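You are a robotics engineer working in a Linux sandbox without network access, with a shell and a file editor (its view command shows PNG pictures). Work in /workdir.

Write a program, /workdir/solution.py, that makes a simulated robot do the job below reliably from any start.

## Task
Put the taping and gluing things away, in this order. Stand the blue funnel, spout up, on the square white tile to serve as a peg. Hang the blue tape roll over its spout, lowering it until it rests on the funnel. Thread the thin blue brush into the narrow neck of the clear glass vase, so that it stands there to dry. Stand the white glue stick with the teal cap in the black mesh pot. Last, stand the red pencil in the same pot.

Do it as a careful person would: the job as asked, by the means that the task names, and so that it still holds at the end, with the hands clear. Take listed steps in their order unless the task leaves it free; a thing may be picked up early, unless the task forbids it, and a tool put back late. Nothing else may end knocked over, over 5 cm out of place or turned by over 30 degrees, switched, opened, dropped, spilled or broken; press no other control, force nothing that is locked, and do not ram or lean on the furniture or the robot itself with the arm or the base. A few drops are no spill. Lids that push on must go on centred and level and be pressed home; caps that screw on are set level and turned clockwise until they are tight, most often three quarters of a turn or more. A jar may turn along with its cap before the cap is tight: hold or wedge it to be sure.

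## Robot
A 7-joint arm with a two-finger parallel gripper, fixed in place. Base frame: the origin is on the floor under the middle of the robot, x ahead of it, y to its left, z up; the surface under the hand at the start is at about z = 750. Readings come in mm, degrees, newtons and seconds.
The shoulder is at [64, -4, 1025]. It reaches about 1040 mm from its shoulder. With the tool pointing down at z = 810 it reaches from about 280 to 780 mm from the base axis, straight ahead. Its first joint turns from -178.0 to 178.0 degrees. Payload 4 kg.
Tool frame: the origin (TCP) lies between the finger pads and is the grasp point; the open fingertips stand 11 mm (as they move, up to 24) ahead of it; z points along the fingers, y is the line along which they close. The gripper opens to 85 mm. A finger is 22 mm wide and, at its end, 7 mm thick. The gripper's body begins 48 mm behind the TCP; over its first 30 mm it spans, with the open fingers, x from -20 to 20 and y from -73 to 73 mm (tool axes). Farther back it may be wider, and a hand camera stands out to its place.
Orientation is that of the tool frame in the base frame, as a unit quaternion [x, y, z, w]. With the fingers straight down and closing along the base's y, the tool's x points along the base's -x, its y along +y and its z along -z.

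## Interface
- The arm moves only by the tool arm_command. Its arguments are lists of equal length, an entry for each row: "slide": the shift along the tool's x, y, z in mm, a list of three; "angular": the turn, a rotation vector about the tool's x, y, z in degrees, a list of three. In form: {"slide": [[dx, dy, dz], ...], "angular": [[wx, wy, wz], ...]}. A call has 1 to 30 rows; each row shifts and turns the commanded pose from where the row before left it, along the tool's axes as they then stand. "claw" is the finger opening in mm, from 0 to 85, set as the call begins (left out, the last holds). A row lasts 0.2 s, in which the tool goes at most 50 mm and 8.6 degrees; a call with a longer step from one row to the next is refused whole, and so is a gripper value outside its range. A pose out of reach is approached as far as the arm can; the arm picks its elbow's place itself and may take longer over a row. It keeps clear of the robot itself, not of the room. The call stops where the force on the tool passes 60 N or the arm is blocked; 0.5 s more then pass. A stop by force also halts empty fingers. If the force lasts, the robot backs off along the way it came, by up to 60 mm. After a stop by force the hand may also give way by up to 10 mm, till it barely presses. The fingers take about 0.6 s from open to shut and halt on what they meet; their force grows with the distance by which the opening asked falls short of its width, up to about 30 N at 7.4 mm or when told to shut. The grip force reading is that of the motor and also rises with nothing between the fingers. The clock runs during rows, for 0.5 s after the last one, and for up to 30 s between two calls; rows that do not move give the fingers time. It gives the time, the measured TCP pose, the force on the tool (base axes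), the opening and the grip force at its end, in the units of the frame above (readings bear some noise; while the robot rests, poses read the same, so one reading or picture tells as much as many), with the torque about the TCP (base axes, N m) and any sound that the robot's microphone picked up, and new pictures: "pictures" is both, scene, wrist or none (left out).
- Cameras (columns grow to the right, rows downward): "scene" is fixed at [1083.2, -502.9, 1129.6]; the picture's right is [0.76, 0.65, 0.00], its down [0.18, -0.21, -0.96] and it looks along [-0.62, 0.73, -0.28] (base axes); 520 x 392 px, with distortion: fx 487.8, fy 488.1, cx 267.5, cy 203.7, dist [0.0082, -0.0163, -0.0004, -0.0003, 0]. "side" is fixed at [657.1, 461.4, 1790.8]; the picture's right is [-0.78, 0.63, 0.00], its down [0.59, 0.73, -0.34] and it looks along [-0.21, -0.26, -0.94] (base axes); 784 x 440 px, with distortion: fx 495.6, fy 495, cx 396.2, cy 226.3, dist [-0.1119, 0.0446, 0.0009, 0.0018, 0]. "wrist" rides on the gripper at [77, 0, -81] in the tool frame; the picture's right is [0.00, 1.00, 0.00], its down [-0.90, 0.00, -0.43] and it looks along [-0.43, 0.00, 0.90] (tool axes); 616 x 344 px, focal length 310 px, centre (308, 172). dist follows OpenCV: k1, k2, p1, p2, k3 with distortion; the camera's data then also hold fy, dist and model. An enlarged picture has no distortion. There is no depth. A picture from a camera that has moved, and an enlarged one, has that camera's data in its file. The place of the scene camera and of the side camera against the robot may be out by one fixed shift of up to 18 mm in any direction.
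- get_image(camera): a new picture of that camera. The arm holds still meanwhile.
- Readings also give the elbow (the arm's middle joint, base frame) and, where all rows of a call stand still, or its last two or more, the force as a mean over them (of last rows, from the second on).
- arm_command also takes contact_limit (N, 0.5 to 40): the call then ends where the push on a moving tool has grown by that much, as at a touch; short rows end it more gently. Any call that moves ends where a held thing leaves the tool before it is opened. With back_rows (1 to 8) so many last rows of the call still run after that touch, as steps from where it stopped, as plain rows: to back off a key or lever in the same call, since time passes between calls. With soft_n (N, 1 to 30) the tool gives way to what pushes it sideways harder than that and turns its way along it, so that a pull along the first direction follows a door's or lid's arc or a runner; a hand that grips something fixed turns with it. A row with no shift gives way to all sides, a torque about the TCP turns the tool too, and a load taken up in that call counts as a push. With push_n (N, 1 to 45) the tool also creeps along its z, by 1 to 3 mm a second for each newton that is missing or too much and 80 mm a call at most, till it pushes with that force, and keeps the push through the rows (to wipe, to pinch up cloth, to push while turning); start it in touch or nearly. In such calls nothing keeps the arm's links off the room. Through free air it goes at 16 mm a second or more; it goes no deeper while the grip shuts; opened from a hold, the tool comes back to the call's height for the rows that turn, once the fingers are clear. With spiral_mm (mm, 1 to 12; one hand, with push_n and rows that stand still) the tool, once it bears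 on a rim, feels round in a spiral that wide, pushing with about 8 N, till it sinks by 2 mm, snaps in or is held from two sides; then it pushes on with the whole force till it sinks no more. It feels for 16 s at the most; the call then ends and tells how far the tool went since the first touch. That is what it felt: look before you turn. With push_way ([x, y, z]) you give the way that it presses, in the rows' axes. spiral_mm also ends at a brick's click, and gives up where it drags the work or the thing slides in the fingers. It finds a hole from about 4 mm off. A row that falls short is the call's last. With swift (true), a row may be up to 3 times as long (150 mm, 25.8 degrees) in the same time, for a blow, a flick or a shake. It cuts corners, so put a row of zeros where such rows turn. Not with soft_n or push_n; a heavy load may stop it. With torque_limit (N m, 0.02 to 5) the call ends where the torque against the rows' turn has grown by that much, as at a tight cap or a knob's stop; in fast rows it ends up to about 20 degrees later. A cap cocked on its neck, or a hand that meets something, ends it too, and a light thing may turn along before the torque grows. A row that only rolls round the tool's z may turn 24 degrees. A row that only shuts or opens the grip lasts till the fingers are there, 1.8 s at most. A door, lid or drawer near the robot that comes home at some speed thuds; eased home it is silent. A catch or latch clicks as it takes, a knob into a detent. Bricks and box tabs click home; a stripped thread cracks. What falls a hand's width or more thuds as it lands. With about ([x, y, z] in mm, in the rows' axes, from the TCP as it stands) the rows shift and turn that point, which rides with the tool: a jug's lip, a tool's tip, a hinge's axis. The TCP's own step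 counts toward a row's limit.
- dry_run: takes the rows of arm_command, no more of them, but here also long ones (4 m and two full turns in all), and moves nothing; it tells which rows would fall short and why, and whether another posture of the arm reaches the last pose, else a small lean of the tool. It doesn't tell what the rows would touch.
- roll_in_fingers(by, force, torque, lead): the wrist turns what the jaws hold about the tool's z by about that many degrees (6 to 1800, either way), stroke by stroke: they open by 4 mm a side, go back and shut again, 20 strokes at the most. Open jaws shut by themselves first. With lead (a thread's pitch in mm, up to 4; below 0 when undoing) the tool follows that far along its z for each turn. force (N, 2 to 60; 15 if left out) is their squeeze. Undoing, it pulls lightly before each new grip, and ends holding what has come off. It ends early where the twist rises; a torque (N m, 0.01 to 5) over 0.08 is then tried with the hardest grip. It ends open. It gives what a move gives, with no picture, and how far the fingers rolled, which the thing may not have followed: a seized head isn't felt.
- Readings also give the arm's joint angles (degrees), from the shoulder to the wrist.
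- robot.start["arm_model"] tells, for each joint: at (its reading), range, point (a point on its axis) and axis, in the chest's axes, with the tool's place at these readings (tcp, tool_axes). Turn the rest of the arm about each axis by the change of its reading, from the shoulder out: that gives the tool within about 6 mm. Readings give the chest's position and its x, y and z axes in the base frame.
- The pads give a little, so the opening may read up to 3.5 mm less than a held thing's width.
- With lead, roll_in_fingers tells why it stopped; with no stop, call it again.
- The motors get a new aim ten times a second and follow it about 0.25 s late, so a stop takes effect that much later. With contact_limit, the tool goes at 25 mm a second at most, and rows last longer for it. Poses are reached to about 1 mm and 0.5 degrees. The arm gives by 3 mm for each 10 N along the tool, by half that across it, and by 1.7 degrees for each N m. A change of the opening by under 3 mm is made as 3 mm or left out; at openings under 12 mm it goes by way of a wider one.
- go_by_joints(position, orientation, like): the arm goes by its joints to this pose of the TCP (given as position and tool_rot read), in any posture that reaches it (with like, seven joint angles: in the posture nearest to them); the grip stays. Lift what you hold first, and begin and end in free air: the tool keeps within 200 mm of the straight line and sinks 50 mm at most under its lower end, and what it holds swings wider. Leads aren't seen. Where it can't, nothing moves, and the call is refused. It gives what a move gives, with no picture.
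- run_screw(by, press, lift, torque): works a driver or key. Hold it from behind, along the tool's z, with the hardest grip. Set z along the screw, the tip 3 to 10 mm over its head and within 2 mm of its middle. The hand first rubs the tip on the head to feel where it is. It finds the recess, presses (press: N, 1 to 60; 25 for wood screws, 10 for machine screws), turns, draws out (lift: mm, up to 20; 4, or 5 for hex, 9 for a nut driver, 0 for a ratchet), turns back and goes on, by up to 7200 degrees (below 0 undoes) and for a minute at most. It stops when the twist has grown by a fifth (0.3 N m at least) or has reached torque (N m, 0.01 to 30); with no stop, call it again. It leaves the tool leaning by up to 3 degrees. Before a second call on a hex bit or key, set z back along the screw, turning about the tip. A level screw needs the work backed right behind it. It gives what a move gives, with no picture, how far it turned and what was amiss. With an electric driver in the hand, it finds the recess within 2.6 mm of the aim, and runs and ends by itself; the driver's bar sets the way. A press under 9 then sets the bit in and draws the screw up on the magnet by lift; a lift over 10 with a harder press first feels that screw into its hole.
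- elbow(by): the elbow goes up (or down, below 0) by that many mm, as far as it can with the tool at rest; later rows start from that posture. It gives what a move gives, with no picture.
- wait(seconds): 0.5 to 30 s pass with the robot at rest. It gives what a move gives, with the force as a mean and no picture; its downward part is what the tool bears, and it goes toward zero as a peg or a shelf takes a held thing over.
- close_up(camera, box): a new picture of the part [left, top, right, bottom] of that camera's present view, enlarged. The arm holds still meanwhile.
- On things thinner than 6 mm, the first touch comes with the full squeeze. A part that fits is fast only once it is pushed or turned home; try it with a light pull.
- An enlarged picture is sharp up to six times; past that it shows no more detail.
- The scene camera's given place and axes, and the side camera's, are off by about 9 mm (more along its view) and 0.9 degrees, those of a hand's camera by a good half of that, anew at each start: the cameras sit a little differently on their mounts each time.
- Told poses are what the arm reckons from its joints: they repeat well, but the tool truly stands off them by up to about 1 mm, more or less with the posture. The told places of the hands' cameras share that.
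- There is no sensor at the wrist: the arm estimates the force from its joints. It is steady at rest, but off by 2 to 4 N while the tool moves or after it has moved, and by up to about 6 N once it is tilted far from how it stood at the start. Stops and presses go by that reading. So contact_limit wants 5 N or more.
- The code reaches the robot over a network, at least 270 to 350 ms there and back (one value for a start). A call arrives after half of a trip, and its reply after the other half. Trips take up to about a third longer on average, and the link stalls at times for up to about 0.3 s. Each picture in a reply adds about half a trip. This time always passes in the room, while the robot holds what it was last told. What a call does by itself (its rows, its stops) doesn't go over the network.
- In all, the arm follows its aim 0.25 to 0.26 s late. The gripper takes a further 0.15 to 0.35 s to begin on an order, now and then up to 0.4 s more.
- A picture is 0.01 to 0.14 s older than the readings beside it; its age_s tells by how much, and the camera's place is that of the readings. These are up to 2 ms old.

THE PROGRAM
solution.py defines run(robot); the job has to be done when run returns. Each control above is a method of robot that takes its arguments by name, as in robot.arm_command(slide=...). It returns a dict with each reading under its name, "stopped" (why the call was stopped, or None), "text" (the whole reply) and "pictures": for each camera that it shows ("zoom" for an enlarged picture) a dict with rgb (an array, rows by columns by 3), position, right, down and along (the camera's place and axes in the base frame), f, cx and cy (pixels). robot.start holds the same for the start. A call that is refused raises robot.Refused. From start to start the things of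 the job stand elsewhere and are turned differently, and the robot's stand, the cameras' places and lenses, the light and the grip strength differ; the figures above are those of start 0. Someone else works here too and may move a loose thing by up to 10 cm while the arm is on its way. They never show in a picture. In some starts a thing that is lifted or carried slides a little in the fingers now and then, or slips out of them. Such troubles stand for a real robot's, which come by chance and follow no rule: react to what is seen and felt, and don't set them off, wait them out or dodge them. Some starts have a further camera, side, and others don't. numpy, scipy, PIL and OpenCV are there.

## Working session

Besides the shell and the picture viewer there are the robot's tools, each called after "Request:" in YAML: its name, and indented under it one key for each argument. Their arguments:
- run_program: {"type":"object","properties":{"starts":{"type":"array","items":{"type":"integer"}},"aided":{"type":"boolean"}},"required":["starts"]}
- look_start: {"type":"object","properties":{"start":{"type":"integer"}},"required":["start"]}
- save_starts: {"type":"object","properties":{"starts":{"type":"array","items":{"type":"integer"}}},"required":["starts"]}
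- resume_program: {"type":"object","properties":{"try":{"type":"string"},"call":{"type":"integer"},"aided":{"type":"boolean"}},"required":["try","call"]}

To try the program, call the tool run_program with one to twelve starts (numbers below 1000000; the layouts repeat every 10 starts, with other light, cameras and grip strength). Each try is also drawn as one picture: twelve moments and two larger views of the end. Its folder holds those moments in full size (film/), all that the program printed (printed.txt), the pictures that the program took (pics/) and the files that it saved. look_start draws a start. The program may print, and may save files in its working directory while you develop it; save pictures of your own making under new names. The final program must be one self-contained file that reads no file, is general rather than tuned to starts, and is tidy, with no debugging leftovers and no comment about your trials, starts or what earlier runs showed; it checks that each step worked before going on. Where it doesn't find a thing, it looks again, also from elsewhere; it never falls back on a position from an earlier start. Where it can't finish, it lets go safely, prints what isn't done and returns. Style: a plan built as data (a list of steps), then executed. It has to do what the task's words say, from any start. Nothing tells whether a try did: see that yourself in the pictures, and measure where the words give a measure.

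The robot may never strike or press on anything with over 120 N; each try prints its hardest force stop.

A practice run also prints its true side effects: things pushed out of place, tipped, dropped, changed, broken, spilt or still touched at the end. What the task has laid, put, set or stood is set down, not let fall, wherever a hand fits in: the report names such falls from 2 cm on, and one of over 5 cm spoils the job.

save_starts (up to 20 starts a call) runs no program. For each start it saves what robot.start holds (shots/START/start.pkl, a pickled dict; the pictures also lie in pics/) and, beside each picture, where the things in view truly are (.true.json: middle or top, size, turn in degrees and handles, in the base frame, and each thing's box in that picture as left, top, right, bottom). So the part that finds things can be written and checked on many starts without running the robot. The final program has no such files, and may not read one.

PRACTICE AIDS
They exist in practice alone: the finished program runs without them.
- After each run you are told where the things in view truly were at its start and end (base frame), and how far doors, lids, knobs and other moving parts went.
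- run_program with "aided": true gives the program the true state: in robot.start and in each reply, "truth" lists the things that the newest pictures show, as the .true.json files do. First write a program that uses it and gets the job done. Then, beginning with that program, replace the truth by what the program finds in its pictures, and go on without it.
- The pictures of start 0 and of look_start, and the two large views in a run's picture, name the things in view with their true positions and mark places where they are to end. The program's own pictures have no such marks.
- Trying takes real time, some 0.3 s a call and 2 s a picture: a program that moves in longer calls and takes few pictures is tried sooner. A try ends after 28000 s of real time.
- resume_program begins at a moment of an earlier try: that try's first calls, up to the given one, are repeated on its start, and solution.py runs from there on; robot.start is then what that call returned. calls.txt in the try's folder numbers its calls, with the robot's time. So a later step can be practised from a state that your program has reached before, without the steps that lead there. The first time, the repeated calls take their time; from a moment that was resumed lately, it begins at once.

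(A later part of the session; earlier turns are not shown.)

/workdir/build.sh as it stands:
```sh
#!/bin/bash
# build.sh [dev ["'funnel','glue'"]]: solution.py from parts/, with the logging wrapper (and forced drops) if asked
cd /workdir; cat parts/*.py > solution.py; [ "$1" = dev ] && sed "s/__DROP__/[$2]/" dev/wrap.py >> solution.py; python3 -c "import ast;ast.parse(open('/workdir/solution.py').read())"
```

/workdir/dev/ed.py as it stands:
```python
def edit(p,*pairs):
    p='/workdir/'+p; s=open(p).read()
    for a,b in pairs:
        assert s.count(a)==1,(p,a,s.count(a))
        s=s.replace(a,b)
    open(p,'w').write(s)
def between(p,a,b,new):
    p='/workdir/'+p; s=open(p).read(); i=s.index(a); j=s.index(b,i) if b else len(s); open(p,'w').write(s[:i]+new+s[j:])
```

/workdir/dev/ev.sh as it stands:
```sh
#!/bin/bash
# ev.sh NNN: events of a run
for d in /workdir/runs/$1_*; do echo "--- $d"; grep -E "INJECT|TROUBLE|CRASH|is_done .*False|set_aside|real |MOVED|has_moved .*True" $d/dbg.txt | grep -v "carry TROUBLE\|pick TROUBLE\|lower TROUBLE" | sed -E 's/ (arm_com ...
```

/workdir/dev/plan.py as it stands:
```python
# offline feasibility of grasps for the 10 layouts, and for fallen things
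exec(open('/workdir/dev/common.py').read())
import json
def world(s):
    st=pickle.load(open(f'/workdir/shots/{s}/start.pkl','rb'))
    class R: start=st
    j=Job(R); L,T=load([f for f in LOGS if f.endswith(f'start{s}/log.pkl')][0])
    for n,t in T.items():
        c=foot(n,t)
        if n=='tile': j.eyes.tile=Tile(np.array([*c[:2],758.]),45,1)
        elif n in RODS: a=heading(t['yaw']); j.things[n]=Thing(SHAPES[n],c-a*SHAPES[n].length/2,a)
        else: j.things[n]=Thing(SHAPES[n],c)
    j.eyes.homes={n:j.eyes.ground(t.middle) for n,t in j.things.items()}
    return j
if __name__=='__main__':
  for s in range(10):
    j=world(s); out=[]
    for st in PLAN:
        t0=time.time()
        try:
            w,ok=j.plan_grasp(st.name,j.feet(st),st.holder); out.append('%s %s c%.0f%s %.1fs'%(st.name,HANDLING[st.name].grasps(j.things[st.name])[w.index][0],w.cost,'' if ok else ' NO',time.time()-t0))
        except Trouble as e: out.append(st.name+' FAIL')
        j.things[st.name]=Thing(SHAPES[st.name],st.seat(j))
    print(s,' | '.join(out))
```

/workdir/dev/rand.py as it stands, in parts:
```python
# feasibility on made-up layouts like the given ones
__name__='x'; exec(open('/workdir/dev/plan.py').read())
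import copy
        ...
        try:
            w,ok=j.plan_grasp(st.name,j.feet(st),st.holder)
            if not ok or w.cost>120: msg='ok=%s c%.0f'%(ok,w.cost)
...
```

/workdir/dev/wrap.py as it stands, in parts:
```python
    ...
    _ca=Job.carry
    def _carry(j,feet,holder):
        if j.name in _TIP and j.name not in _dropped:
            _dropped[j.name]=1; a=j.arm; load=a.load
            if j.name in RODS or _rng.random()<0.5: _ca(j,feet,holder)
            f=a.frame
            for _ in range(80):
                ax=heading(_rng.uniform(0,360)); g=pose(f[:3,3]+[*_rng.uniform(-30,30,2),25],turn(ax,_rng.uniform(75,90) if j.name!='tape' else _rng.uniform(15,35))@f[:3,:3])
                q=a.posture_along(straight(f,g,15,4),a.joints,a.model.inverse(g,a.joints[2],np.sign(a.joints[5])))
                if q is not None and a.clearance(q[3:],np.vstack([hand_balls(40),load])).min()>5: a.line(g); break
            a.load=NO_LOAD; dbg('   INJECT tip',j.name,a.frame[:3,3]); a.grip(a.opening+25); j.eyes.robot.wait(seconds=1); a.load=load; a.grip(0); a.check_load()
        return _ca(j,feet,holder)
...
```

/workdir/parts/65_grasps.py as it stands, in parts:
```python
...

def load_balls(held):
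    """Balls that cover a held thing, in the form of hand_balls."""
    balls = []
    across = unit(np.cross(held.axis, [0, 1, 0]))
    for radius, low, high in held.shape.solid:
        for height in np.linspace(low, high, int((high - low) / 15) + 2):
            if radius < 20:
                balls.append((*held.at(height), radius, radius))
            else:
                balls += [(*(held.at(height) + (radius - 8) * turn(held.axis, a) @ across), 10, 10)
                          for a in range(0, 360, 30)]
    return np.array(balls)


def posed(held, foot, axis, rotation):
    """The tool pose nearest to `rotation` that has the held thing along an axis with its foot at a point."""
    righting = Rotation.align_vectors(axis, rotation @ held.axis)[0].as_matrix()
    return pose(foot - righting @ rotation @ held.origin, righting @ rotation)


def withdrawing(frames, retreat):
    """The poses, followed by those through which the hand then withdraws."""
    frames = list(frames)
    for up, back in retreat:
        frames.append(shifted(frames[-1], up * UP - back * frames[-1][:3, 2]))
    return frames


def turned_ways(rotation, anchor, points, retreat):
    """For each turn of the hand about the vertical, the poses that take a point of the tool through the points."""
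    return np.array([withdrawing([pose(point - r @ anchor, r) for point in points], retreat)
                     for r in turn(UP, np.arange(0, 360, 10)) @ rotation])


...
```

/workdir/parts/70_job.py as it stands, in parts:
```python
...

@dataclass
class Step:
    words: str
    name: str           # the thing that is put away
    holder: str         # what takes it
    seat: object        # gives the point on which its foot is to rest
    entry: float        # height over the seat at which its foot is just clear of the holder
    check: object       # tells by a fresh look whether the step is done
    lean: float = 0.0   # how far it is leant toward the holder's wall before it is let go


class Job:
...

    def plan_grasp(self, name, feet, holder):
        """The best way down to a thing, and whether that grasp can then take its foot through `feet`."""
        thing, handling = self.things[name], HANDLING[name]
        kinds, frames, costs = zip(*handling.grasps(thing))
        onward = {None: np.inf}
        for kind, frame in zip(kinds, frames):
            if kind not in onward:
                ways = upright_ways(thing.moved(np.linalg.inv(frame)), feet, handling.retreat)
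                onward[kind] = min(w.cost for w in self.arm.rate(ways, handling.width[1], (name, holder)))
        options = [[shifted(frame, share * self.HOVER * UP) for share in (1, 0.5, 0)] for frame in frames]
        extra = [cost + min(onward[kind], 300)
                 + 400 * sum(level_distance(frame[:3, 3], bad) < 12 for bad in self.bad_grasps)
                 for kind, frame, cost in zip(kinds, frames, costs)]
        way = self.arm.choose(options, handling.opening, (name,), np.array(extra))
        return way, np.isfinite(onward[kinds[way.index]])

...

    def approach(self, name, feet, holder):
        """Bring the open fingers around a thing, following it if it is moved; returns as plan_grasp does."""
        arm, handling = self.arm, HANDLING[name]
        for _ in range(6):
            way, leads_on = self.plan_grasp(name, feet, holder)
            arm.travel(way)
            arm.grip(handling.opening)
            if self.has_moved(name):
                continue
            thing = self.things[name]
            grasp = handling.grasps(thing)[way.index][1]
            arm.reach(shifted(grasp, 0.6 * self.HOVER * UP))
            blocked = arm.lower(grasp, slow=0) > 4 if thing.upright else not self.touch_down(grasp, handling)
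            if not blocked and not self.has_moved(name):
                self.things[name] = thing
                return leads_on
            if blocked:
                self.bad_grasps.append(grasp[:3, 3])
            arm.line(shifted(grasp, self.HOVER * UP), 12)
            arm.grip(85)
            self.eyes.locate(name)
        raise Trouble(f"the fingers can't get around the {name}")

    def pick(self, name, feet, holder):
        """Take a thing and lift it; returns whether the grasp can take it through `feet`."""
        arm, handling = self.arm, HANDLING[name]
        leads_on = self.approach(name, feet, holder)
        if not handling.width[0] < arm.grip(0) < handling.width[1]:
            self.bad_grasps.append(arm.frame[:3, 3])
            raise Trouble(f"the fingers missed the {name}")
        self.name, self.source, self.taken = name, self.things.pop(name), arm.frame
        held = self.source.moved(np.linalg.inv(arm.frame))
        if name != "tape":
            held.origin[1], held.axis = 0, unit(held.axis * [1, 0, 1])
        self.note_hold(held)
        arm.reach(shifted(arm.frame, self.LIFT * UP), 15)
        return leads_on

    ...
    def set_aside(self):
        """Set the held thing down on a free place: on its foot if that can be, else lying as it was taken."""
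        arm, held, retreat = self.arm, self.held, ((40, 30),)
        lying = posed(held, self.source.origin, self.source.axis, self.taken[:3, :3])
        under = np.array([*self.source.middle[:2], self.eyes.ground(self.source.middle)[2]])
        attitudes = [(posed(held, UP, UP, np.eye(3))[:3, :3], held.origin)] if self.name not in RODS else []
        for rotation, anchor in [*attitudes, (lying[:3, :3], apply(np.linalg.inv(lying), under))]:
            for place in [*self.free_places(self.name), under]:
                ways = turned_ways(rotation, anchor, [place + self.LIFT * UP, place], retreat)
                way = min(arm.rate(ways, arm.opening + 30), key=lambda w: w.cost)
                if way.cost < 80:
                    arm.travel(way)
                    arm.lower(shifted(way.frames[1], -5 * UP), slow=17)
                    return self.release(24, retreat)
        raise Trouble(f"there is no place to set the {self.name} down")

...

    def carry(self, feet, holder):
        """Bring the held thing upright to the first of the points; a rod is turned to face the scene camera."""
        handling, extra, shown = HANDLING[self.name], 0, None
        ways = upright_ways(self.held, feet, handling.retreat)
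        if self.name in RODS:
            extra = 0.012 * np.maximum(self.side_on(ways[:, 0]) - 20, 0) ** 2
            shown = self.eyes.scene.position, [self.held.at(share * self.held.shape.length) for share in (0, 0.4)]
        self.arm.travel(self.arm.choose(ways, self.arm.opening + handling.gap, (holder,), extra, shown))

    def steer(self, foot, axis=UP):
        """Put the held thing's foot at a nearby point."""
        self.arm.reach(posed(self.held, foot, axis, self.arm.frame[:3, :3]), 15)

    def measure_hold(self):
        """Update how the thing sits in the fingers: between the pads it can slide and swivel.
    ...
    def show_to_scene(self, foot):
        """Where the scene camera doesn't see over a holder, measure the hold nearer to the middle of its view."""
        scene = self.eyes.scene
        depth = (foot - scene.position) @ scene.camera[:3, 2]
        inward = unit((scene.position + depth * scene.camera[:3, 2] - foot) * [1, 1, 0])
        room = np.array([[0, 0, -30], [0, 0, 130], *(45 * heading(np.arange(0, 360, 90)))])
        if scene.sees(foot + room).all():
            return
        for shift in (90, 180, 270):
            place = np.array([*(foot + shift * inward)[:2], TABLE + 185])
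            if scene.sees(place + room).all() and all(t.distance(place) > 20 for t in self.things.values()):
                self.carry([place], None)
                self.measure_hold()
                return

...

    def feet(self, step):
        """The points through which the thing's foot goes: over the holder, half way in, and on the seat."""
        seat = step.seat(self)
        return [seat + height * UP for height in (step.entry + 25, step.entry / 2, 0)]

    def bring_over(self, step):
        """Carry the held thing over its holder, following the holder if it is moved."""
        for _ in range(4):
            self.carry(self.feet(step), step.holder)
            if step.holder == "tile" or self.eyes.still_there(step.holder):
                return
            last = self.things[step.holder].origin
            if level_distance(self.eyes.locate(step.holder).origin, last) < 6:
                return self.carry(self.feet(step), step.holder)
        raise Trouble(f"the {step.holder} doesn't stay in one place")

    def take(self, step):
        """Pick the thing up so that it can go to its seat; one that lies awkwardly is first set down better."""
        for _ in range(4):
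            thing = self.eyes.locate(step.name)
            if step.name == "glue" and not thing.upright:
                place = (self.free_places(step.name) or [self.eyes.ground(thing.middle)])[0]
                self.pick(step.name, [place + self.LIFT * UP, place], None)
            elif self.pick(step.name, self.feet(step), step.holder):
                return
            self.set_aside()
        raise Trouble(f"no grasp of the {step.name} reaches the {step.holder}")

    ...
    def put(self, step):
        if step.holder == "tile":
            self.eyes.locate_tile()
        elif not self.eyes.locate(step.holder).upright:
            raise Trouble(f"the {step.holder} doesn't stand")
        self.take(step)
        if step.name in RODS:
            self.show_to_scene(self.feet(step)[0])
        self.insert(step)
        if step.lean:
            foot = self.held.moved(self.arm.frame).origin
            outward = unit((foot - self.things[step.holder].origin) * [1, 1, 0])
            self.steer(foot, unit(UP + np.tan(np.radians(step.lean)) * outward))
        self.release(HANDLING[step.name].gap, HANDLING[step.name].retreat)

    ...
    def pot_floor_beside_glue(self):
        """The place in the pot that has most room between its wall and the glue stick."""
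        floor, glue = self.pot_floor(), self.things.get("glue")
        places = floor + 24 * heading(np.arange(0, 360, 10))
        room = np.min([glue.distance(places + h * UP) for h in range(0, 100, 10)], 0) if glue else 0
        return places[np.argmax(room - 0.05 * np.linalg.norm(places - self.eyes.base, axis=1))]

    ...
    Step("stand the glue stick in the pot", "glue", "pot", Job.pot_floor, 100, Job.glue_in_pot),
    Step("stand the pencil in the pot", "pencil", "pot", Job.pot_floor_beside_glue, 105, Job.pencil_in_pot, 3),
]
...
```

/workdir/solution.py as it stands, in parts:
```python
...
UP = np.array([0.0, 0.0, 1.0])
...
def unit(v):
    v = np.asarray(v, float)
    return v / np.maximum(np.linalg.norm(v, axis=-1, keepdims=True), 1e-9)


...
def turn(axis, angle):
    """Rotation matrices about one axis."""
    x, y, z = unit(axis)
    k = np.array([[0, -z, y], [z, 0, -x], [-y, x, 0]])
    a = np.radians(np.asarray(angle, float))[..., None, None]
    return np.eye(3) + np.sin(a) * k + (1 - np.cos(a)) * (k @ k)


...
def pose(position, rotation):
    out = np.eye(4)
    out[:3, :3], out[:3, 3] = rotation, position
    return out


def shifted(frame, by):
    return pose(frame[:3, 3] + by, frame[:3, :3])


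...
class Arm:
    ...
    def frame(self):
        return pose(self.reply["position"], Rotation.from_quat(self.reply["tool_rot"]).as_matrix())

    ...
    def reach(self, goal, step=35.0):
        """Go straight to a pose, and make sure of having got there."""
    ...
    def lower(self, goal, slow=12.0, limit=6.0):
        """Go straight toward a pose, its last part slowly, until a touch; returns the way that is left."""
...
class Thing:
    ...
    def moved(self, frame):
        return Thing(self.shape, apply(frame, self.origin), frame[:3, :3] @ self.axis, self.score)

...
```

Request:
run_program:
  starts: [11,26,24,25,27,28]
  aided: true

```text
start 11: the program ran to its end; ended at 394 s after 205 calls; force stops 0; side effects: none; picture: runs/022_start11/film.png
truly, at the start (base frame, mm): funnel middle [365.0, 644.0, 812.0], turned -49.0 degrees; ceramic tile top [247.0, 502.0, 758.0], turned -45.0 degrees; masking tape middle [375.0, 307.0, 762.0], turned -176.0 degrees; glue brush middle [704.0, 51.0, 755.0], turned 56.0 degrees; bud vase middle [536.0, 334.0, 825.0], turned 31.0 degrees; glue stick middle [527.0, 135.0, 798.0], turned -136.0 degrees; pen pot middle [841.0, 2.0, 799.0], turned -41.0 degrees; pencil middle [655.0, 161.0, 754.0], turned 169.0 degrees; ceramic tile middle [247.0, 502.0, 754.0], turned -45.0 degrees
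truly, at the end (base frame, mm): funnel middle [257.0, 499.0, 820.0], turned -10.0 degrees; ceramic tile top [247.0, 502.0, 758.0], turned -45.0 degrees; masking tape middle [247.0, 500.0, 803.0], turned -160.0 degrees; glue brush middle [537.0, 333.0, 875.0], turned 49.0 degrees; bud vase middle [536.0, 334.0, 825.0], turned 31.0 degrees; glue stick middle [839.0, 2.0, 802.0], turned 165.0 degrees; pen pot middle [841.0, 2.0, 799.0], turned -41.0 degrees; pencil middle [819.0, -21.0, 840.0], turned -141.0 degrees; petal tray middle [884.0, -176.0, 759.0], turned -45.0 degrees; long lighter middle [999.0, 13.0, 760.0], turned -45.0 degrees; lighter trigger middle [1016.0, 9.0, 760.0], slid to -0.0 (shut 0.0, open 8.0)
truly, parts that move: lighter trigger slides from 0 (shut) to 8 (open) mm: -0 at the start, -0 to -0 on the way, -0 at the end
Done: stand the funnel on the tile.
Done: hang the tape over the funnel.
Done: thread the brush into the vase.
Done: stand the glue stick in the pot.
Done: stand the pencil in the pot.

start 26: the program ran to its end; ended at 411 s after 211 calls; force stops 0; side effects: none; picture: runs/022_start26/film.png
truly, at the start (base frame, mm): funnel middle [366.0, 609.0, 812.0], turned 61.0 degrees; ceramic tile top [212.0, 467.0, 758.0], turned -45.0 degrees; masking tape middle [392.0, 357.0, 762.0], turned 39.0 degrees; glue brush middle [661.0, 265.0, 755.0], turned 122.0 degrees; bud vase middle [557.0, 232.0, 825.0], turned 90.0 degrees; glue stick middle [324.0, 177.0, 798.0], turned 6.0 degrees; pen pot middle [651.0, -65.0, 799.0], turned -77.0 degrees; pencil middle [484.0, 53.0, 754.0], turned 146.0 degrees
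truly, at the end (base frame, mm): funnel middle [221.0, 474.0, 820.0], turned 21.0 degrees; ceramic tile top [212.0, 467.0, 758.0], turned -45.0 degrees; masking tape middle [212.0, 470.0, 803.0], turned 49.0 degrees; glue brush middle [556.0, 232.0, 875.0], turned 115.0 degrees; bud vase middle [557.0, 232.0, 825.0], turned 90.0 degrees; glue stick middle [652.0, -65.0, 802.0], turned -94.0 degrees; pen pot middle [651.0, -65.0, 799.0], turned -77.0 degrees; pencil middle [622.0, -52.0, 840.0], turned 153.0 degrees; petal tray middle [849.0, -212.0, 759.0], turned -45.0 degrees
truly, parts that move: lighter trigger slides from 0 (shut) to 8 (open) mm: -0 at the start, -0 to -0 on the way, -0 at the end
Done: stand the funnel on the tile.
Done: hang the tape over the funnel.
Done: thread the brush into the vase.
Done: stand the glue stick in the pot.
Done: stand the pencil in the pot.

start 24: the program ran to its end; ended at 401 s after 203 calls; force stops 0; side effects: none; picture: runs/022_start24/film.png
truly, at the start (base frame, mm): funnel middle [411.0, 521.0, 812.0], turned -109.0 degrees; ceramic tile top [247.0, 361.0, 758.0], turned -45.0 degrees; masking tape middle [322.0, 178.0, 762.0], turned 42.0 degrees; glue brush middle [725.0, 8.0, 755.0], turned 145.0 degrees; bud vase middle [602.0, 156.0, 825.0], turned 179.0 degrees; glue stick middle [363.0, 91.0, 798.0], turned 129.0 degrees; pen pot middle [530.0, -26.0, 799.0], turned -7.0 degrees; pencil middle [680.0, -77.0, 754.0], turned 170.0 degrees; dish of fabric glue middle [522.0, 310.0, 756.0], turned -45.0 degrees
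truly, at the end (base frame, mm): funnel middle [253.0, 353.0, 820.0], turned -54.0 degrees; ceramic tile top [247.0, 361.0, 758.0], turned -45.0 degrees; masking tape middle [247.0, 360.0, 804.0], turned 46.0 degrees; glue brush middle [602.0, 156.0, 875.0], turned 75.0 degrees; bud vase middle [602.0, 156.0, 825.0], turned 179.0 degrees; glue stick middle [530.0, -24.0, 802.0], turned 135.0 degrees; pen pot middle [530.0, -26.0, 799.0], turned -7.0 degrees; pencil middle [509.0, -18.0, 828.0], turned 114.0 degrees; brooch plate middle [582.0, 250.0, 751.0], turned -45.0 degrees; dish of fabric glue middle [522.0, 310.0, 756.0], turned -45.0 degrees
truly, parts that move: lighter trigger slides from 0 (shut) to 8 (open) mm: -0 at the start, -0 to -0 on the way, -0 at the end
Done: stand the funnel on the tile.
Done: hang the tape over the funnel.
Done: thread the brush into the vase.
Done: stand the glue stick in the pot.
Done: stand the pencil in the pot.

start 25: the program ran to its end; ended at 406 s after 198 calls; force stops 0; side effects: none; picture: runs/022_start25/film.png
truly, at the start (base frame, mm): funnel middle [439.0, 495.0, 812.0], turned 115.0 degrees; ceramic tile top [247.0, 361.0, 758.0], turned -45.0 degrees; masking tape middle [332.0, 156.0, 762.0], turned -158.0 degrees; glue brush middle [590.0, 103.0, 755.0], turned 142.0 degrees; bud vase middle [472.0, 236.0, 825.0], turned -41.0 degrees; glue stick middle [489.0, 23.0, 798.0], turned 174.0 degrees; pen pot middle [723.0, -226.0, 799.0], turned -78.0 degrees; pencil middle [652.0, -143.0, 754.0], turned 64.0 degrees
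truly, at the end (base frame, mm): funnel middle [237.0, 366.0, 820.0], turned 168.0 degrees; ceramic tile top [247.0, 361.0, 758.0], turned -45.0 degrees; masking tape middle [247.0, 363.0, 804.0], turned -173.0 degrees; glue brush middle [471.0, 236.0, 875.0], turned 114.0 degrees; bud vase middle [472.0, 236.0, 825.0], turned -41.0 degrees; glue stick middle [722.0, -227.0, 802.0], turned 99.0 degrees; pen pot middle [723.0, -226.0, 799.0], turned -78.0 degrees; pencil middle [723.0, -195.0, 840.0], turned 86.0 degrees; petal tray middle [884.0, -318.0, 759.0], turned -45.0 degrees
truly, parts that move: lighter trigger slides from 0 (shut) to 8 (open) mm: -0 at the start, -0 to -0 on the way, -0 at the end
Done: stand the funnel on the tile.
Done: hang the tape over the funnel.
Done: thread the brush into the vase.
Done: stand the glue stick in the pot.
Done: stand the pencil in the pot.

start 27: the program ran to its end; ended at 412 s after 206 calls; force stops 0; side effects: none; picture: runs/022_start27/film.png
truly, at the start (base frame, mm): funnel middle [471.0, 442.0, 812.0], turned -149.0 degrees; ceramic tile top [247.0, 361.0, 758.0], turned -45.0 degrees; masking tape middle [415.0, 69.0, 762.0], turned 153.0 degrees; glue brush middle [810.0, 27.0, 755.0], turned 160.0 degrees; bud vase middle [606.0, 96.0, 825.0], turned -131.0 degrees; glue stick middle [542.0, 40.0, 798.0], turned -111.0 degrees; pen pot middle [656.0, -104.0, 799.0], turned 178.0 degrees; pencil middle [583.0, -44.0, 754.0], turned -135.0 degrees; dish of fabric glue middle [522.0, 310.0, 756.0], turned -45.0 degrees; ceramic tile middle [247.0, 361.0, 754.0], turned -45.0 degrees; brooch plate middle [582.0, 250.0, 751.0], turned -45.0 degrees; petal pattern middle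 [580.0, 366.0, 751.0], its own corners [[548.0, 357.0, 751.0], [584.0, 337.0, 751.0], [608.0, 367.0, 751.0], [578.0, 396.0, 751.0]], 100% lying open; black petal pattern middle [582.0, 366.0, 750.0], its own corners [[555.0, 365.0, 750.0], [585.0, 336.0, 750.0], [610.0, 361.0, 750.0], [581.0, 397.0, 750.0]], 100% lying open
truly, at the end (base frame, mm): funnel middle [242.0, 352.0, 820.0], turned -119.0 degrees; ceramic tile top [247.0, 361.0, 758.0], turned -45.0 degrees; masking tape middle [247.0, 360.0, 805.0], turned 137.0 degrees; glue brush middle [606.0, 94.0, 875.0], turned 102.0 degrees; bud vase middle [606.0, 96.0, 825.0], turned -131.0 degrees; glue stick middle [654.0, -103.0, 802.0], turned -151.0 degrees; pen pot middle [656.0, -104.0, 799.0], turned 178.0 degrees; pencil middle [657.0, -127.0, 829.0], turned -42.0 degrees; small ball iron middle [814.0, 150.0, 763.0], turned -40.0 degrees; silk petal middle [779.0, 236.0, 759.0], its own corners [[754.0, 238.0, 757.0], [777.0, 208.0, 757.0], [804.0, 245.0, 761.0], [777.0, 259.0, 757.0]], 100% lying open; silk petal middle [775.0, 237.0, 756.0], its own corners [[748.0, 240.0, 756.0], [776.0, 207.0, 756.0], [804.0, 238.0, 757.0], [777.0, 264.0, 756.0]], 100% lying open; brooch plate middle [582.0, 250.0, 751.0], turned -45.0 degrees; silk petal middle [828.0, 226.0, 757.0], its own corners [[804.0, 221.0, 758.0], [820.0, 201.0, 757.0], [853.0, 224.0, 757.0], [820.0, 257.0, 760.0]], 100% lying open; silk petal middle [805.0, 246.0, 756.0], its own corners [[780.0, 244.0, 756.0], [803.0, 219.0, 756.0], [826.0, 242.0, 757.0], [812.0, 276.0, 757.0]], 100% lying open; silk petal middle [738.0, 301.0, 756.0], its own corners [[711.0, 307.0, 757.0], [739.0, 274.0, 757.0], [772.0, 313.0, 756.0], [736.0, 328.0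, 756.0]], 100% lying open
truly, parts that move: lighter trigger slides from 0 (shut) to 8 (open) mm: -0 at the start, -0 to -0 on the way, -0 at the end
Done: stand the funnel on the tile.
Done: hang the tape over the funnel.
Done: thread the brush into the vase.
Done: stand the glue stick in the pot.
Done: stand the pencil in the pot.

start 28: the program ran to its end; ended at 391 s after 215 calls; force stops 0; side effects: none; picture: runs/022_start28/film.png
truly, at the start (base frame, mm): funnel middle [455.0, 550.0, 812.0], turned 37.0 degrees; ceramic tile top [247.0, 431.0, 758.0], turned -45.0 degrees; masking tape middle [402.0, 287.0, 762.0], turned 128.0 degrees; glue brush middle [772.0, 95.0, 755.0], turned -59.0 degrees; bud vase middle [572.0, 196.0, 825.0], turned -23.0 degrees; glue stick middle [657.0, 104.0, 798.0], turned 116.0 degrees; pen pot middle [704.0, -70.0, 799.0], turned -28.0 degrees; pencil middle [489.0, 234.0, 754.0], turned -136.0 degrees
truly, at the end (base frame, mm): funnel middle [243.0, 442.0, 820.0], turned 96.0 degrees; ceramic tile top [247.0, 431.0, 758.0], turned -45.0 degrees; masking tape middle [243.0, 432.0, 803.0], turned 126.0 degrees; glue brush middle [572.0, 196.0, 875.0], turned 62.0 degrees; bud vase middle [572.0, 196.0, 825.0], turned -23.0 degrees; glue stick middle [703.0, -70.0, 802.0], turned 96.0 degrees; pen pot middle [704.0, -70.0, 799.0], turned -28.0 degrees; pencil middle [687.0, -98.0, 840.0], turned -117.0 degrees; petal tray middle [884.0, -247.0, 759.0], turned -45.0 degrees
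truly, parts that move: lighter trigger slides from 0 (shut) to 8 (open) mm: -0 at the start, -0 to -0 on the way, -0 at the end
Done: stand the funnel on the tile.
Done: hang the tape over the funnel.
Done: thread the brush into the vase.
Done: stand the glue stick in the pot.
Done: stand the pencil in the pot.
```

```bash
cd /workdir; dev/ev.sh 022 8 | grep -v real; for s in 24 27 25; do echo "## $s"; sed -n '/== pencil/,$p' runs/022_start$s/dbg.txt | grep -E "carry|measure_hold|lower|grip|SLID|MOVED|find_inside|is_done .*pencil" | tail -n +5 | head -12 | cut -c1-210; done; grep -h "is_done  -> True pencil" runs/0{13,14,18,19,20,22}_*/dbg.txt | sed -E 's/.*TRUE \[[-0-9.]+, [-0-9.]+, ([0-9.]+)\].*/\1/' | tr '\n' ' '
```

```text
--- /workdir/runs/022_start11
--- /workdir/runs/022_start24
[178 345s]    MOVED pencil [499.0, -34.0, 840.0] -> [509.0, -18.0, 828.0] tilt 60
--- /workdir/runs/022_start25
[67 139s]    MOVED tape [332.0, 156.0, 762.0] -> [331.0, 159.0, 763.0] tilt 0
[76 156s]    MOVED funnel [236.0, 362.0, 820.0] -> [237.0, 366.0, 820.0] tilt 0
--- /workdir/runs/022_start26
[72 150s]    MOVED tape [392.0, 357.0, 762.0] -> [393.0, 360.0, 763.0] tilt 1
--- /workdir/runs/022_start27
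[181 358s]    MOVED pencil [627.0, -118.0, 840.0] -> [657.0, -127.0, 829.0] tilt 68
--- /workdir/runs/022_start28
[76 126s]    MOVED tape [402.0, 287.0, 762.0] -> [398.0, 289.0, 763.0] tilt 0
## 24
[172 329s] measure_hold  -> True held o[138.8   0.   21.4] ax[-100.   -0.   -0.] s0.66 mid[508.  -36.3 970.9] tilt 0.1 w6.7 TRUE [508.0, -36.0, 969.0] yaw -74.0 tilt 90 pic57
[175 340s] lower F[497.1 -55.9 882.8] z[50. 87. -0.] -> 10.0 force [-1.1, 3.6, -0.4]
[177 343s]    SLID pencil [52.9 -0.4 21.4] -> [52.8  7.  24.2] arm_command w 40.8
[177 343s] grip 40.7 -> 40.8 z 891.9 f [-0.1, 3.7, -1.8]
[178 345s]    MOVED pencil [499.0, -34.0, 840.0] -> [509.0, -18.0, 828.0] tilt 60 arm_command tcp [459.7, -111.5, 889.1]
[180 349s] grip 85 -> 85.2 z 949.1 f [-0.4, 3.1, -1.4]
[184 356s] find_inside o[528.4 -61.2 754.1] ax(114,tilt 32.5) s0.53 [509.3 -17.9 828.3]
[184 356s] is_done  -> True pencil TRUE [509.0, -18.0, 828.0] yaw 114.0 tilt 60 pic59
[198 391s] find_inside o[600.2 155.7 760.5] ax(62,tilt 1.1) s0.57 [601.2 157.6 873. ]
[203 400s] find_inside o[530.8 -24.  753. ] ax(-154,tilt 0.7) s0.64 [530.3 -24.3 801.5]
## 27
[175 342s] measure_hold  -> True held o[-132.2   -0.    64.8] ax[ 95.5  -0.  -29.6] s0.68 mid[ 632.3 -111.4  973.1] tilt 0.6 w7.6 TRUE [632.0, -112.0, 975.0] yaw 35.0 tilt 90 pic57
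[178 354s] lower F[621.4 -91.8 889.4] z[ 47. -83. -30.] -> 6.0 force [0.3, -1.2, 1.4]
[180 356s]    SLID pencil [-46.5   1.3  38.2] -> [-45.3   4.   41.1] arm_command w 40.9
[180 356s] grip 40.7 -> 40.9 z 895.5 f [-0.4, -1.4, 0.9]
[181 358s]    MOVED pencil [627.0, -118.0, 840.0] -> [657.0, -127.0, 829.0] tilt 68 arm_command tcp [585.7, -45.6, 912.9]
[183 362s] grip 85 -> 85.1 z 972.8 f [1.3, -2.7, -0.6]
[188 370s] find_inside o[621.9 -95.7 754.1] ax(-43,tilt 31.1) s0.58 [ 655.4 -126.4  829.4]
[188 370s] is_done  -> True pencil TRUE [657.0, -127.0, 829.0] yaw -42.0 tilt 68 pic59
[201 403s] find_inside o[605.6  94.9 760.5] ax(90,tilt 0.2) s0.61 [605.6  95.3 873. ]
[206 411s] find_inside o[ 653.3 -102.2  753. ] ax(-76,tilt 1.2) s0.61 [ 653.6 -103.2  801.5]
## 25
[167 332s] measure_hold  -> True held o[-138.7    0.    20.4] ax[100.    0.   -0.4] s0.65 mid[ 722.1 -201.1  970.5] tilt 0.1 w7.2 TRUE [722.0, -201.0, 973.0] yaw 60.0 tilt 90 pic57
[170 345s] lower F[ 709.9 -215.9  882.8] z[64. 76. -0.] -> 5.9 force [2.2, 0.2, 5.1]
[172 348s] grip 40.8 -> 40.9 z 889.5 f [2.8, -1.7, 2.8]
[175 353s] grip 85 -> 85.1 z 952.8 f [2.6, -2.4, 2.9]
[180 363s] find_inside o[ 720.5 -199.2  753. ] ax(85,tilt 3.7) s0.52 [ 721.  -193.6  840.9]
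[180 363s] is_done  -> True pencil TRUE [723.0, -195.0, 840.0] yaw 86.0 tilt 86 pic59
[193 394s] find_inside o[469.9 237.7 760.5] ax(-90,tilt 0.3) s0.58 [469.9 237.2 873. ]
[198 405s] find_inside o[ 721.9 -225.5  753. ] ax(0,tilt 0.0) s0.58 [ 721.9 -225.5  801.5]
840.0 840.0 840.0 840.0 840.0 840.0 840.0 840.0 840.0 828.0 840.0 840.0 828.0 840.0 840.0 840.0 840.0 840.0 840.0 840.0 840.0 840.0 828.0 840.0 840.0 829.0 840.0 
```

```bash
cd /workdir && cp -r parts parts_bak1 && python3 - <<'EOF'
exec(open('dev/ed.py').read())
between('parts/65_grasps.py','def turned_ways','','''def turned_ways(rotation, anchor, goal, retreat):
    """For each turn of the hand about the goal's axis, the poses that take a point of the tool through its points."""
    tilt = Rotation.align_vectors(goal.axis, UP)[0].as_matrix()
    return np.array([withdrawing([pose(point - r @ anchor, r) for point in goal.points], retreat)
                     for r in tilt @ turn(UP, np.arange(0, 360, 10)) @ rotation])


def upright_ways(held, goal, retreat):
    return turned_ways(posed(held, UP, UP, np.eye(3))[:3, :3], held.origin, goal, retreat)


''')
edit('parts/65_grasps.py',('''def load_balls(held):''','''@dataclass
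class Goal:
    """Where a held thing is to go: the points for its foot, what takes it there, and its axis."""
    points: list
    holder: str = None
    axis: np.ndarray = field(default_factory=UP.copy)


def load_balls(held):'''))
edit('parts/70_job.py',
('    lean: float = 0.0   # how far it is leant toward the holder\'s wall before it is let go','    lean: float = 0.0   # how far it is to lean toward the holder\'s wall'),
('''    def plan_grasp(self, name, feet, holder):
        """The best way down to a thing, and whether that grasp can then take its foot through `feet`."""''',
'''    def plan_grasp(self, name, goal):
        """The best way down to a thing, and whether that grasp can then take it to the goal."""'''),
('np.linalg.inv(frame)), feet, handling.retreat)','np.linalg.inv(frame)), goal, handling.retreat)'),
('handling.width[1], (name, holder)))','handling.width[1], (name, goal.holder)))'),
('def approach(self, name, feet, holder):','def approach(self, name, goal):'),
('self.plan_grasp(name, feet, holder)','self.plan_grasp(name, goal)'),
('''    def pick(self, name, feet, holder):
        """Take a thing and lift it; returns whether the grasp can take it through `feet`."""''',
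'''    def pick(self, name, goal):
        """Take a thing and lift it; returns whether the grasp can take it to the goal."""'''),
('self.approach(name, feet, holder)','self.approach(name, goal)'),
('turned_ways(rotation, anchor, [place + self.LIFT * UP, place], retreat)','turned_ways(rotation, anchor, Goal([place + self.LIFT * UP, place]), retreat)'),
('''    def carry(self, feet, holder):
        """Bring the held thing upright to the first of the points; a rod is turned to face the scene camera."""''',
'''    def carry(self, goal):
        """Bring the held thing upright to the goal's first point; a rod is turned to face the scene camera."""'''),
('upright_ways(self.held, feet, handling.retreat)','upright_ways(self.held, goal, handling.retreat)'),
('handling.gap, (holder,), extra','handling.gap, (goal.holder,), extra'),
('''    def steer(self, foot, axis=UP):
        """Put the held thing's foot at a nearby point."""
        self.arm.reach(posed(self.held, foot, axis, self.arm.frame[:3, :3]), 15)

''',''),
('self.carry([place], None)','self.carry(Goal([place]))'),
('''    def feet(self, step):
        """The points through which the thing's foot goes: over the holder, half way in, and on the seat."""
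        seat = step.seat(self)
        return [seat + height * UP for height in (step.entry + 25, step.entry / 2, 0)]
''','''    def goal(self, step):
        """The thing's foot goes over the holder, half way in, and onto the seat."""
        seat = step.seat(self)
        outward = unit((seat - self.things[step.holder].origin) * [1, 1, 0]) if step.lean else 0
        return Goal([seat + height * UP for height in (step.entry + 25, step.entry / 2, 0)], step.holder,
                    unit(UP + np.tan(np.radians(step.lean)) * outward))
'''),
('''            self.carry(self.feet(step), step.holder)
            if''','''            self.carry(self.goal(step))
            if'''),
('return self.carry(self.feet(step), step.holder)','return self.carry(self.goal(step))'),
('self.pick(step.name, [place + self.LIFT * UP, place], None)','self.pick(step.name, Goal([place + self.LIFT * UP, place]))'),
('self.pick(step.name, self.feet(step), step.holder)','self.pick(step.name, self.goal(step))'),
('''            seat = step.seat(self)
            self.steer(seat + (step.entry + 8) * UP)
            over = arm.frame
            if arm.lower(posed(self.held, seat - 9 * UP, UP, over[:3, :3]), slow=21) < 27:
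                return
            arm.reach(shifted(over, 17 * UP), 12)
''','''            goal = self.goal(step)
            seated = posed(self.held, goal.points[-1], goal.axis, arm.frame[:3, :3])
            arm.reach(shifted(seated, (step.entry + 8) * UP), 15)
            if arm.lower(shifted(seated, -9 * UP), slow=21) < 27:
                return
            arm.reach(shifted(seated, (step.entry + 25) * UP), 12)
'''),
('self.show_to_scene(self.feet(step)[0])','self.show_to_scene(self.goal(step).points[0])'),
('''        if step.lean:
            foot = self.held.moved(self.arm.frame).origin
            outward = unit((foot - self.things[step.holder].origin) * [1, 1, 0])
            self.steer(foot, unit(UP + np.tan(np.radians(step.lean)) * outward))
''',''),
('places = floor + 24 * heading','places = floor + 22.5 * heading'),
('Job.pencil_in_pot, 3)','Job.pencil_in_pot, 5.7)'))
for p in ('dev/plan.py','dev/rand.py'):
    s=open(p).read().replace('j.feet(st),st.holder','j.goal(st)'); open(p,'w').write(s)
s=open('dev/wrap.py').read().replace('j,feet,holder','j,goal'); open('dev/wrap.py','w').write(s)
EOF
grep -n "feet\|steer" parts/70_job.py parts/65_grasps.py; ./build.sh && awk 'length>120{print FILENAME": "FNR": "length}' solution.py; python3 dev/plan.py | sed -E 's/ [0-9.]+s//g'; timeout 400 python3 dev/rand.py 3 20
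```

```text
0 funnel 0 c3 | tape -90 c14 | brush (180, 8) c16 | glue -15 c8 | pencil (0, 0) c9
1 funnel -15 c7 | tape 90 c13 | brush (0, 0) c9 | glue 24 c11 | pencil (0, 0) c5
2 funnel -15 c10 | tape 90 c17 | brush (180, -6) c18 | glue -15 c12 | pencil (0, 0) c11
3 funnel 12 c6 | tape 90 c15 | brush (0, -6) c20 | glue -15 c8 | pencil (0, 0) c9
4 funnel 0 c6 | tape -90 c20 | brush (0, 8) c13 | glue 0 c9 | pencil (180, 0) c32
5 funnel 0 c5 | tape 90 c17 | brush (0, -6) c19 | glue -15 c7 | pencil (0, 0) c13
6 funnel 0 c5 | tape 90 c16 | brush (0, 30) c21 | glue 0 c4 | pencil (180, 8) c22
7 funnel 0 c6 | tape -90 c22 | brush (0, 8) c13 | glue 12 c15 | pencil (0, 18) c21
8 funnel 0 c3 | tape -90 c13 | brush (0, 0) c19 | glue 0 c5 | pencil (0, 0) c16
9 funnel 0 c4 | tape -90 c13 | brush (180, -6) c45 | glue -15 c8 | pencil (0, 0) c6
2 pencil ok=False c310 at [801.  -3.] yaw -13 seat [665. -64.] gap 45
7 brush ok=False c308 at [819.  92.] yaw 0 seat [643.  95.] gap 24
8 brush ok=False c307 at [823. 148.] yaw -14 seat [622. 216.] gap 61
13 brush ok=False c305 at [788. 281.] yaw 30 seat [561. 225.] gap 91
```

```bash
cd /workdir; ./build.sh dev
```

```text
(no output)
```

Request:
run_program:
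  starts: [24,27,32,33,36,39]
  aided: true

```text
start 24: the program ran to its end; ended at 390 s after 201 calls; force stops 0; side effects: none; picture: runs/023_start24/film.png
truly, at the start (base frame, mm): funnel middle [411.0, 521.0, 812.0], turned -109.0 degrees; ceramic tile top [247.0, 361.0, 758.0], turned -45.0 degrees; masking tape middle [322.0, 178.0, 762.0], turned 42.0 degrees; glue brush middle [725.0, 8.0, 755.0], turned 145.0 degrees; bud vase middle [602.0, 156.0, 825.0], turned 179.0 degrees; glue stick middle [363.0, 91.0, 798.0], turned 129.0 degrees; pen pot middle [530.0, -26.0, 799.0], turned -7.0 degrees; pencil middle [680.0, -77.0, 754.0], turned 170.0 degrees; dish of fabric glue middle [522.0, 310.0, 756.0], turned -45.0 degrees
truly, at the end (base frame, mm): funnel middle [252.0, 352.0, 820.0], turned -57.0 degrees; ceramic tile top [247.0, 361.0, 758.0], turned -45.0 degrees; masking tape middle [247.0, 360.0, 804.0], turned 55.0 degrees; glue brush middle [601.0, 155.0, 875.0], turned 67.0 degrees; bud vase middle [602.0, 156.0, 825.0], turned 179.0 degrees; glue stick middle [529.0, -24.0, 802.0], turned 77.0 degrees; pen pot middle [529.0, -27.0, 799.0], turned -7.0 degrees; pencil middle [511.0, -53.0, 840.0], turned -144.0 degrees; brooch plate middle [582.0, 250.0, 751.0], turned -45.0 degrees
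truly, parts that move: lighter trigger slides from 0 (shut) to 8 (open) mm: -0 at the start, -0 to -0 on the way, -0 at the end
Done: stand the funnel on the tile.
Done: hang the tape over the funnel.
Done: thread the brush into the vase.
Done: stand the glue stick in the pot.
Done: stand the pencil in the pot.

start 27: the program ran to its end; ended at 419 s after 212 calls; force stops 0; side effects: none; picture: runs/023_start27/film.png
truly, at the start (base frame, mm): funnel middle [471.0, 442.0, 812.0], turned -149.0 degrees; ceramic tile top [247.0, 361.0, 758.0], turned -45.0 degrees; masking tape middle [415.0, 69.0, 762.0], turned 153.0 degrees; glue brush middle [810.0, 27.0, 755.0], turned 160.0 degrees; bud vase middle [606.0, 96.0, 825.0], turned -131.0 degrees; glue stick middle [542.0, 40.0, 798.0], turned -111.0 degrees; pen pot middle [656.0, -104.0, 799.0], turned 178.0 degrees; pencil middle [583.0, -44.0, 754.0], turned -135.0 degrees; dish of fabric glue middle [522.0, 310.0, 756.0], turned -45.0 degrees; ceramic tile middle [247.0, 361.0, 754.0], turned -45.0 degrees; brooch plate middle [582.0, 250.0, 751.0], turned -45.0 degrees; petal pattern middle [580.0, 366.0, 751.0], its own corners [[548.0, 357.0, 751.0], [584.0, 337.0, 751.0], [608.0, 367.0, 751.0], [578.0, 396.0, 751.0]], 100% lying open; black petal pattern middle [582.0, 366.0, 750.0], its own corners [[555.0, 365.0, 750.0], [585.0, 336.0, 750.0], [610.0, 361.0, 750.0], [581.0, 397.0, 750.0]], 100% lying open
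truly, at the end (base frame, mm): funnel middle [242.0, 354.0, 820.0], turned -119.0 degrees; ceramic tile top [247.0, 361.0, 758.0], turned -45.0 degrees; masking tape middle [247.0, 362.0, 805.0], turned 139.0 degrees; glue brush middle [607.0, 95.0, 875.0], turned 64.0 degrees; bud vase middle [606.0, 96.0, 825.0], turned -131.0 degrees; glue stick middle [654.0, -104.0, 802.0], turned -152.0 degrees; pen pot middle [655.0, -104.0, 799.0], turned 178.0 degrees; pencil middle [632.0, -83.0, 840.0], turned 132.0 degrees; small ball iron middle [814.0, 150.0, 763.0], turned -40.0 degrees; petal tray middle [884.0, -318.0, 759.0], turned -45.0 degrees
truly, parts that move: lighter trigger slides from 0 (shut) to 8 (open) mm: -0 at the start, -0 to -0 on the way, -0 at the end
Done: stand the funnel on the tile.
Done: hang the tape over the funnel.
Done: thread the brush into the vase.
Done: stand the glue stick in the pot.
Done: stand the pencil in the pot.

start 32: the program ran to its end; ended at 417 s after 212 calls; force stops 0; side effects: none; picture: runs/023_start32/film.png
truly, at the start (base frame, mm): funnel middle [365.0, 672.0, 812.0], turned 170.0 degrees; ceramic tile top [247.0, 502.0, 758.0], turned -45.0 degrees; masking tape middle [416.0, 410.0, 762.0], turned -47.0 degrees; glue brush middle [694.0, 295.0, 755.0], turned -37.0 degrees; bud vase middle [497.0, 321.0, 825.0], turned -165.0 degrees; glue stick middle [532.0, 175.0, 798.0], turned 141.0 degrees; pen pot middle [737.0, -96.0, 799.0], turned 45.0 degrees; pencil middle [752.0, 43.0, 754.0], turned 108.0 degrees
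truly, at the end (base frame, mm): funnel middle [239.0, 499.0, 820.0], turned -150.0 degrees; ceramic tile top [247.0, 502.0, 758.0], turned -45.0 degrees; masking tape middle [247.0, 504.0, 804.0], turned -21.0 degrees; glue brush middle [497.0, 321.0, 875.0], turned -32.0 degrees; bud vase middle [497.0, 321.0, 825.0], turned -165.0 degrees; glue stick middle [739.0, -94.0, 802.0], turned 81.0 degrees; pen pot middle [737.0, -96.0, 799.0], turned 45.0 degrees; pencil middle [715.0, -119.0, 840.0], turned -110.0 degrees; petal tray middle [884.0, -176.0, 759.0], turned -45.0 degrees; lighter trigger middle [1016.0, 9.0, 760.0], slid to -0.0 (shut 0.0, open 8.0); long lighter middle [999.0, 13.0, 760.0], turned -45.0 degrees
truly, parts that move: lighter trigger slides from 0 (shut) to 8 (open) mm: -0 at the start, -0 to -0 on the way, -0 at the end
Done: stand the funnel on the tile.
Done: hang the tape over the funnel.
Done: thread the brush into the vase.
Done: stand the glue stick in the pot.
Done: stand the pencil in the pot.

start 33: the program ran to its end; ended at 411 s after 211 calls; force stops 0; side effects: none; picture: runs/023_start33/film.png
truly, at the start (base frame, mm): funnel middle [541.0, 523.0, 812.0], turned 148.0 degrees; ceramic tile top [318.0, 431.0, 758.0], turned -45.0 degrees; masking tape middle [443.0, 256.0, 762.0], turned -43.0 degrees; glue brush middle [746.0, 217.0, 755.0], turned -48.0 degrees; bud vase middle [546.0, 193.0, 825.0], turned -144.0 degrees; glue stick middle [500.0, 371.0, 798.0], turned -3.0 degrees; pen pot middle [736.0, -140.0, 799.0], turned -134.0 degrees; pencil middle [625.0, 82.0, 754.0], turned 6.0 degrees
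truly, at the end (base frame, mm): funnel middle [308.0, 431.0, 820.0], turned -158.0 degrees; ceramic tile top [318.0, 431.0, 758.0], turned -45.0 degrees; masking tape middle [318.0, 435.0, 803.0], turned -9.0 degrees; glue brush middle [545.0, 192.0, 875.0], turned 88.0 degrees; bud vase middle [546.0, 193.0, 825.0], turned -144.0 degrees; glue stick middle [736.0, -140.0, 802.0], turned -96.0 degrees; pen pot middle [736.0, -140.0, 799.0], turned -134.0 degrees; pencil middle [723.0, -112.0, 840.0], turned 124.0 degrees; petal tray middle [955.0, -247.0, 759.0], turned -45.0 degrees
truly, parts that move: lighter trigger slides from 0 (shut) to 8 (open) mm: -0 at the start, -0 to -0 on the way, -0 at the end
Done: stand the funnel on the tile.
Done: hang the tape over the funnel.
Done: thread the brush into the vase.
Done: stand the glue stick in the pot.
Done: stand the pencil in the pot.

start 36: the program ran to its end; ended at 402 s after 210 calls; force stops 0; side effects: none; picture: runs/023_start36/film.png
truly, at the start (base frame, mm): funnel middle [366.0, 609.0, 812.0], turned 61.0 degrees; ceramic tile top [212.0, 467.0, 758.0], turned -45.0 degrees; masking tape middle [392.0, 357.0, 762.0], turned 39.0 degrees; glue brush middle [661.0, 265.0, 755.0], turned 122.0 degrees; bud vase middle [557.0, 232.0, 825.0], turned 90.0 degrees; glue stick middle [324.0, 177.0, 798.0], turned 6.0 degrees; pen pot middle [651.0, -65.0, 799.0], turned -77.0 degrees; pencil middle [484.0, 53.0, 754.0], turned 146.0 degrees
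truly, at the end (base frame, mm): funnel middle [220.0, 476.0, 820.0], turned 31.0 degrees; ceramic tile top [212.0, 467.0, 758.0], turned -45.0 degrees; masking tape middle [212.0, 471.0, 805.0], turned 47.0 degrees; glue brush middle [557.0, 231.0, 875.0], turned 75.0 degrees; bud vase middle [557.0, 232.0, 825.0], turned 90.0 degrees; glue stick middle [649.0, -63.0, 802.0], turned -4.0 degrees; pen pot middle [651.0, -64.0, 799.0], turned -77.0 degrees; pencil middle [667.0, -37.0, 840.0], turned 59.0 degrees; petal tray middle [849.0, -212.0, 759.0], turned -45.0 degrees
truly, parts that move: lighter trigger slides from 0 (shut) to 8 (open) mm: -0 at the start, -0 to -0 on the way, -0 at the end
Done: stand the funnel on the tile.
Done: hang the tape over the funnel.
Done: thread the brush into the vase.
Done: stand the glue stick in the pot.
Done: stand the pencil in the pot.

start 39: the program ran to its end; ended at 401 s after 206 calls; force stops 0; side effects: none; picture: runs/023_start39/film.png
truly, at the start (base frame, mm): funnel middle [452.0, 577.0, 812.0], turned 46.0 degrees; ceramic tile top [283.0, 467.0, 758.0], turned -45.0 degrees; masking tape middle [364.0, 267.0, 762.0], turned 23.0 degrees; glue brush middle [812.0, 154.0, 755.0], turned -74.0 degrees; bud vase middle [694.0, 275.0, 825.0], turned -153.0 degrees; glue stick middle [627.0, 130.0, 798.0], turned 26.0 degrees; pen pot middle [800.0, -7.0, 799.0], turned 52.0 degrees; pencil middle [602.0, 21.0, 754.0], turned 118.0 degrees
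truly, at the end (base frame, mm): funnel middle [294.0, 468.0, 820.0], turned 6.0 degrees; ceramic tile top [283.0, 467.0, 758.0], turned -45.0 degrees; masking tape middle [283.0, 466.0, 805.0], turned 21.0 degrees; glue brush middle [694.0, 275.0, 875.0], turned -51.0 degrees; bud vase middle [694.0, 275.0, 825.0], turned -153.0 degrees; glue stick middle [800.0, -9.0, 802.0], turned 11.0 degrees; pen pot middle [800.0, -7.0, 799.0], turned 52.0 degrees; pencil middle [772.0, 8.0, 840.0], turned 156.0 degrees; small ball iron middle [849.0, 256.0, 763.0], turned -40.0 degrees; silk petal middle [815.0, 342.0, 759.0], its own corners [[789.0, 344.0, 757.0], [812.0, 314.0, 757.0], [839.0, 351.0, 761.0], [813.0, 365.0, 757.0]], 100% lying open; silk petal middle [810.0, 343.0, 756.0], its own corners [[784.0, 346.0, 756.0], [812.0, 314.0, 756.0], [839.0, 344.0, 757.0], [813.0, 370.0, 756.0]], 100% lying open; silk petal middle [864.0, 332.0, 757.0], its own corners [[840.0, 327.0, 758.0], [855.0, 307.0, 757.0], [889.0, 331.0, 757.0], [855.0, 363.0, 760.0]], 100% lying open; silk petal middle [840.0, 352.0, 756.0], its own corners [[816.0, 351.0, 756.0], [838.0, 326.0, 756.0], [861.0, 348.0, 757.0], [847.0, 382.0, 757.0]], 100% lying open; petal tray middle [919.0, -212.0, 759.0], turned -45.0 degrees; long lighter middle [1035.0, -22.0, 760.0], turned -45.0 degrees
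truly, parts that move: lighter trigger slides from 0 (shut) to 8 (open) mm: -0 at the start, -0 to -0 on the way, -0 at the end
Done: stand the funnel on the tile.
Done: hang the tape over the funnel.
Done: thread the brush into the vase.
Done: stand the glue stick in the pot.
Done: stand the pencil in the pot.
```

```bash
cd /workdir; dev/ev.sh 023 8 | grep -v real | cut -c1-120; grep -h SLID runs/02[23]_*/dbg.txt | grep -v "w 4[01]" | cut -c1-130; ./build.sh dev "'funnel','tape','brush','glue','pencil','brush?'"
```

```text
--- /workdir/runs/023_start24
--- /workdir/runs/023_start27
--- /workdir/runs/023_start32
--- /workdir/runs/023_start33
[68 134s]    MOVED tape [443.0, 256.0, 762.0] -> [442.0, 259.0, 763.0] tilt 0
[80 154s]    MOVED funnel [312.0, 428.0, 820.0] -> [308.0, 432.0, 820.0] tilt 0
--- /workdir/runs/023_start36
[74 147s]    MOVED tape [392.0, 357.0, 762.0] -> [392.0, 360.0, 764.0] tilt 0
--- /workdir/runs/023_start39
[73 139s]    SLID tape [-13.5  46.8  25.9] -> [-16.4  45.6  27. ] arm_command w 17.2
[81 153s]    SLID tape [-16.6  45.8  26.6] -> [-14.9  46.4  24. ] arm_command w 17.2
[80 132s]    SLID tape [-11.  -45.7  27.6] -> [-14.3 -45.4  29.8] arm_command w 15.8
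[81 156s]    SLID tape [-11.4  47.   26.6] -> [-13.   46.4  29.2] arm_command w 25.5
```

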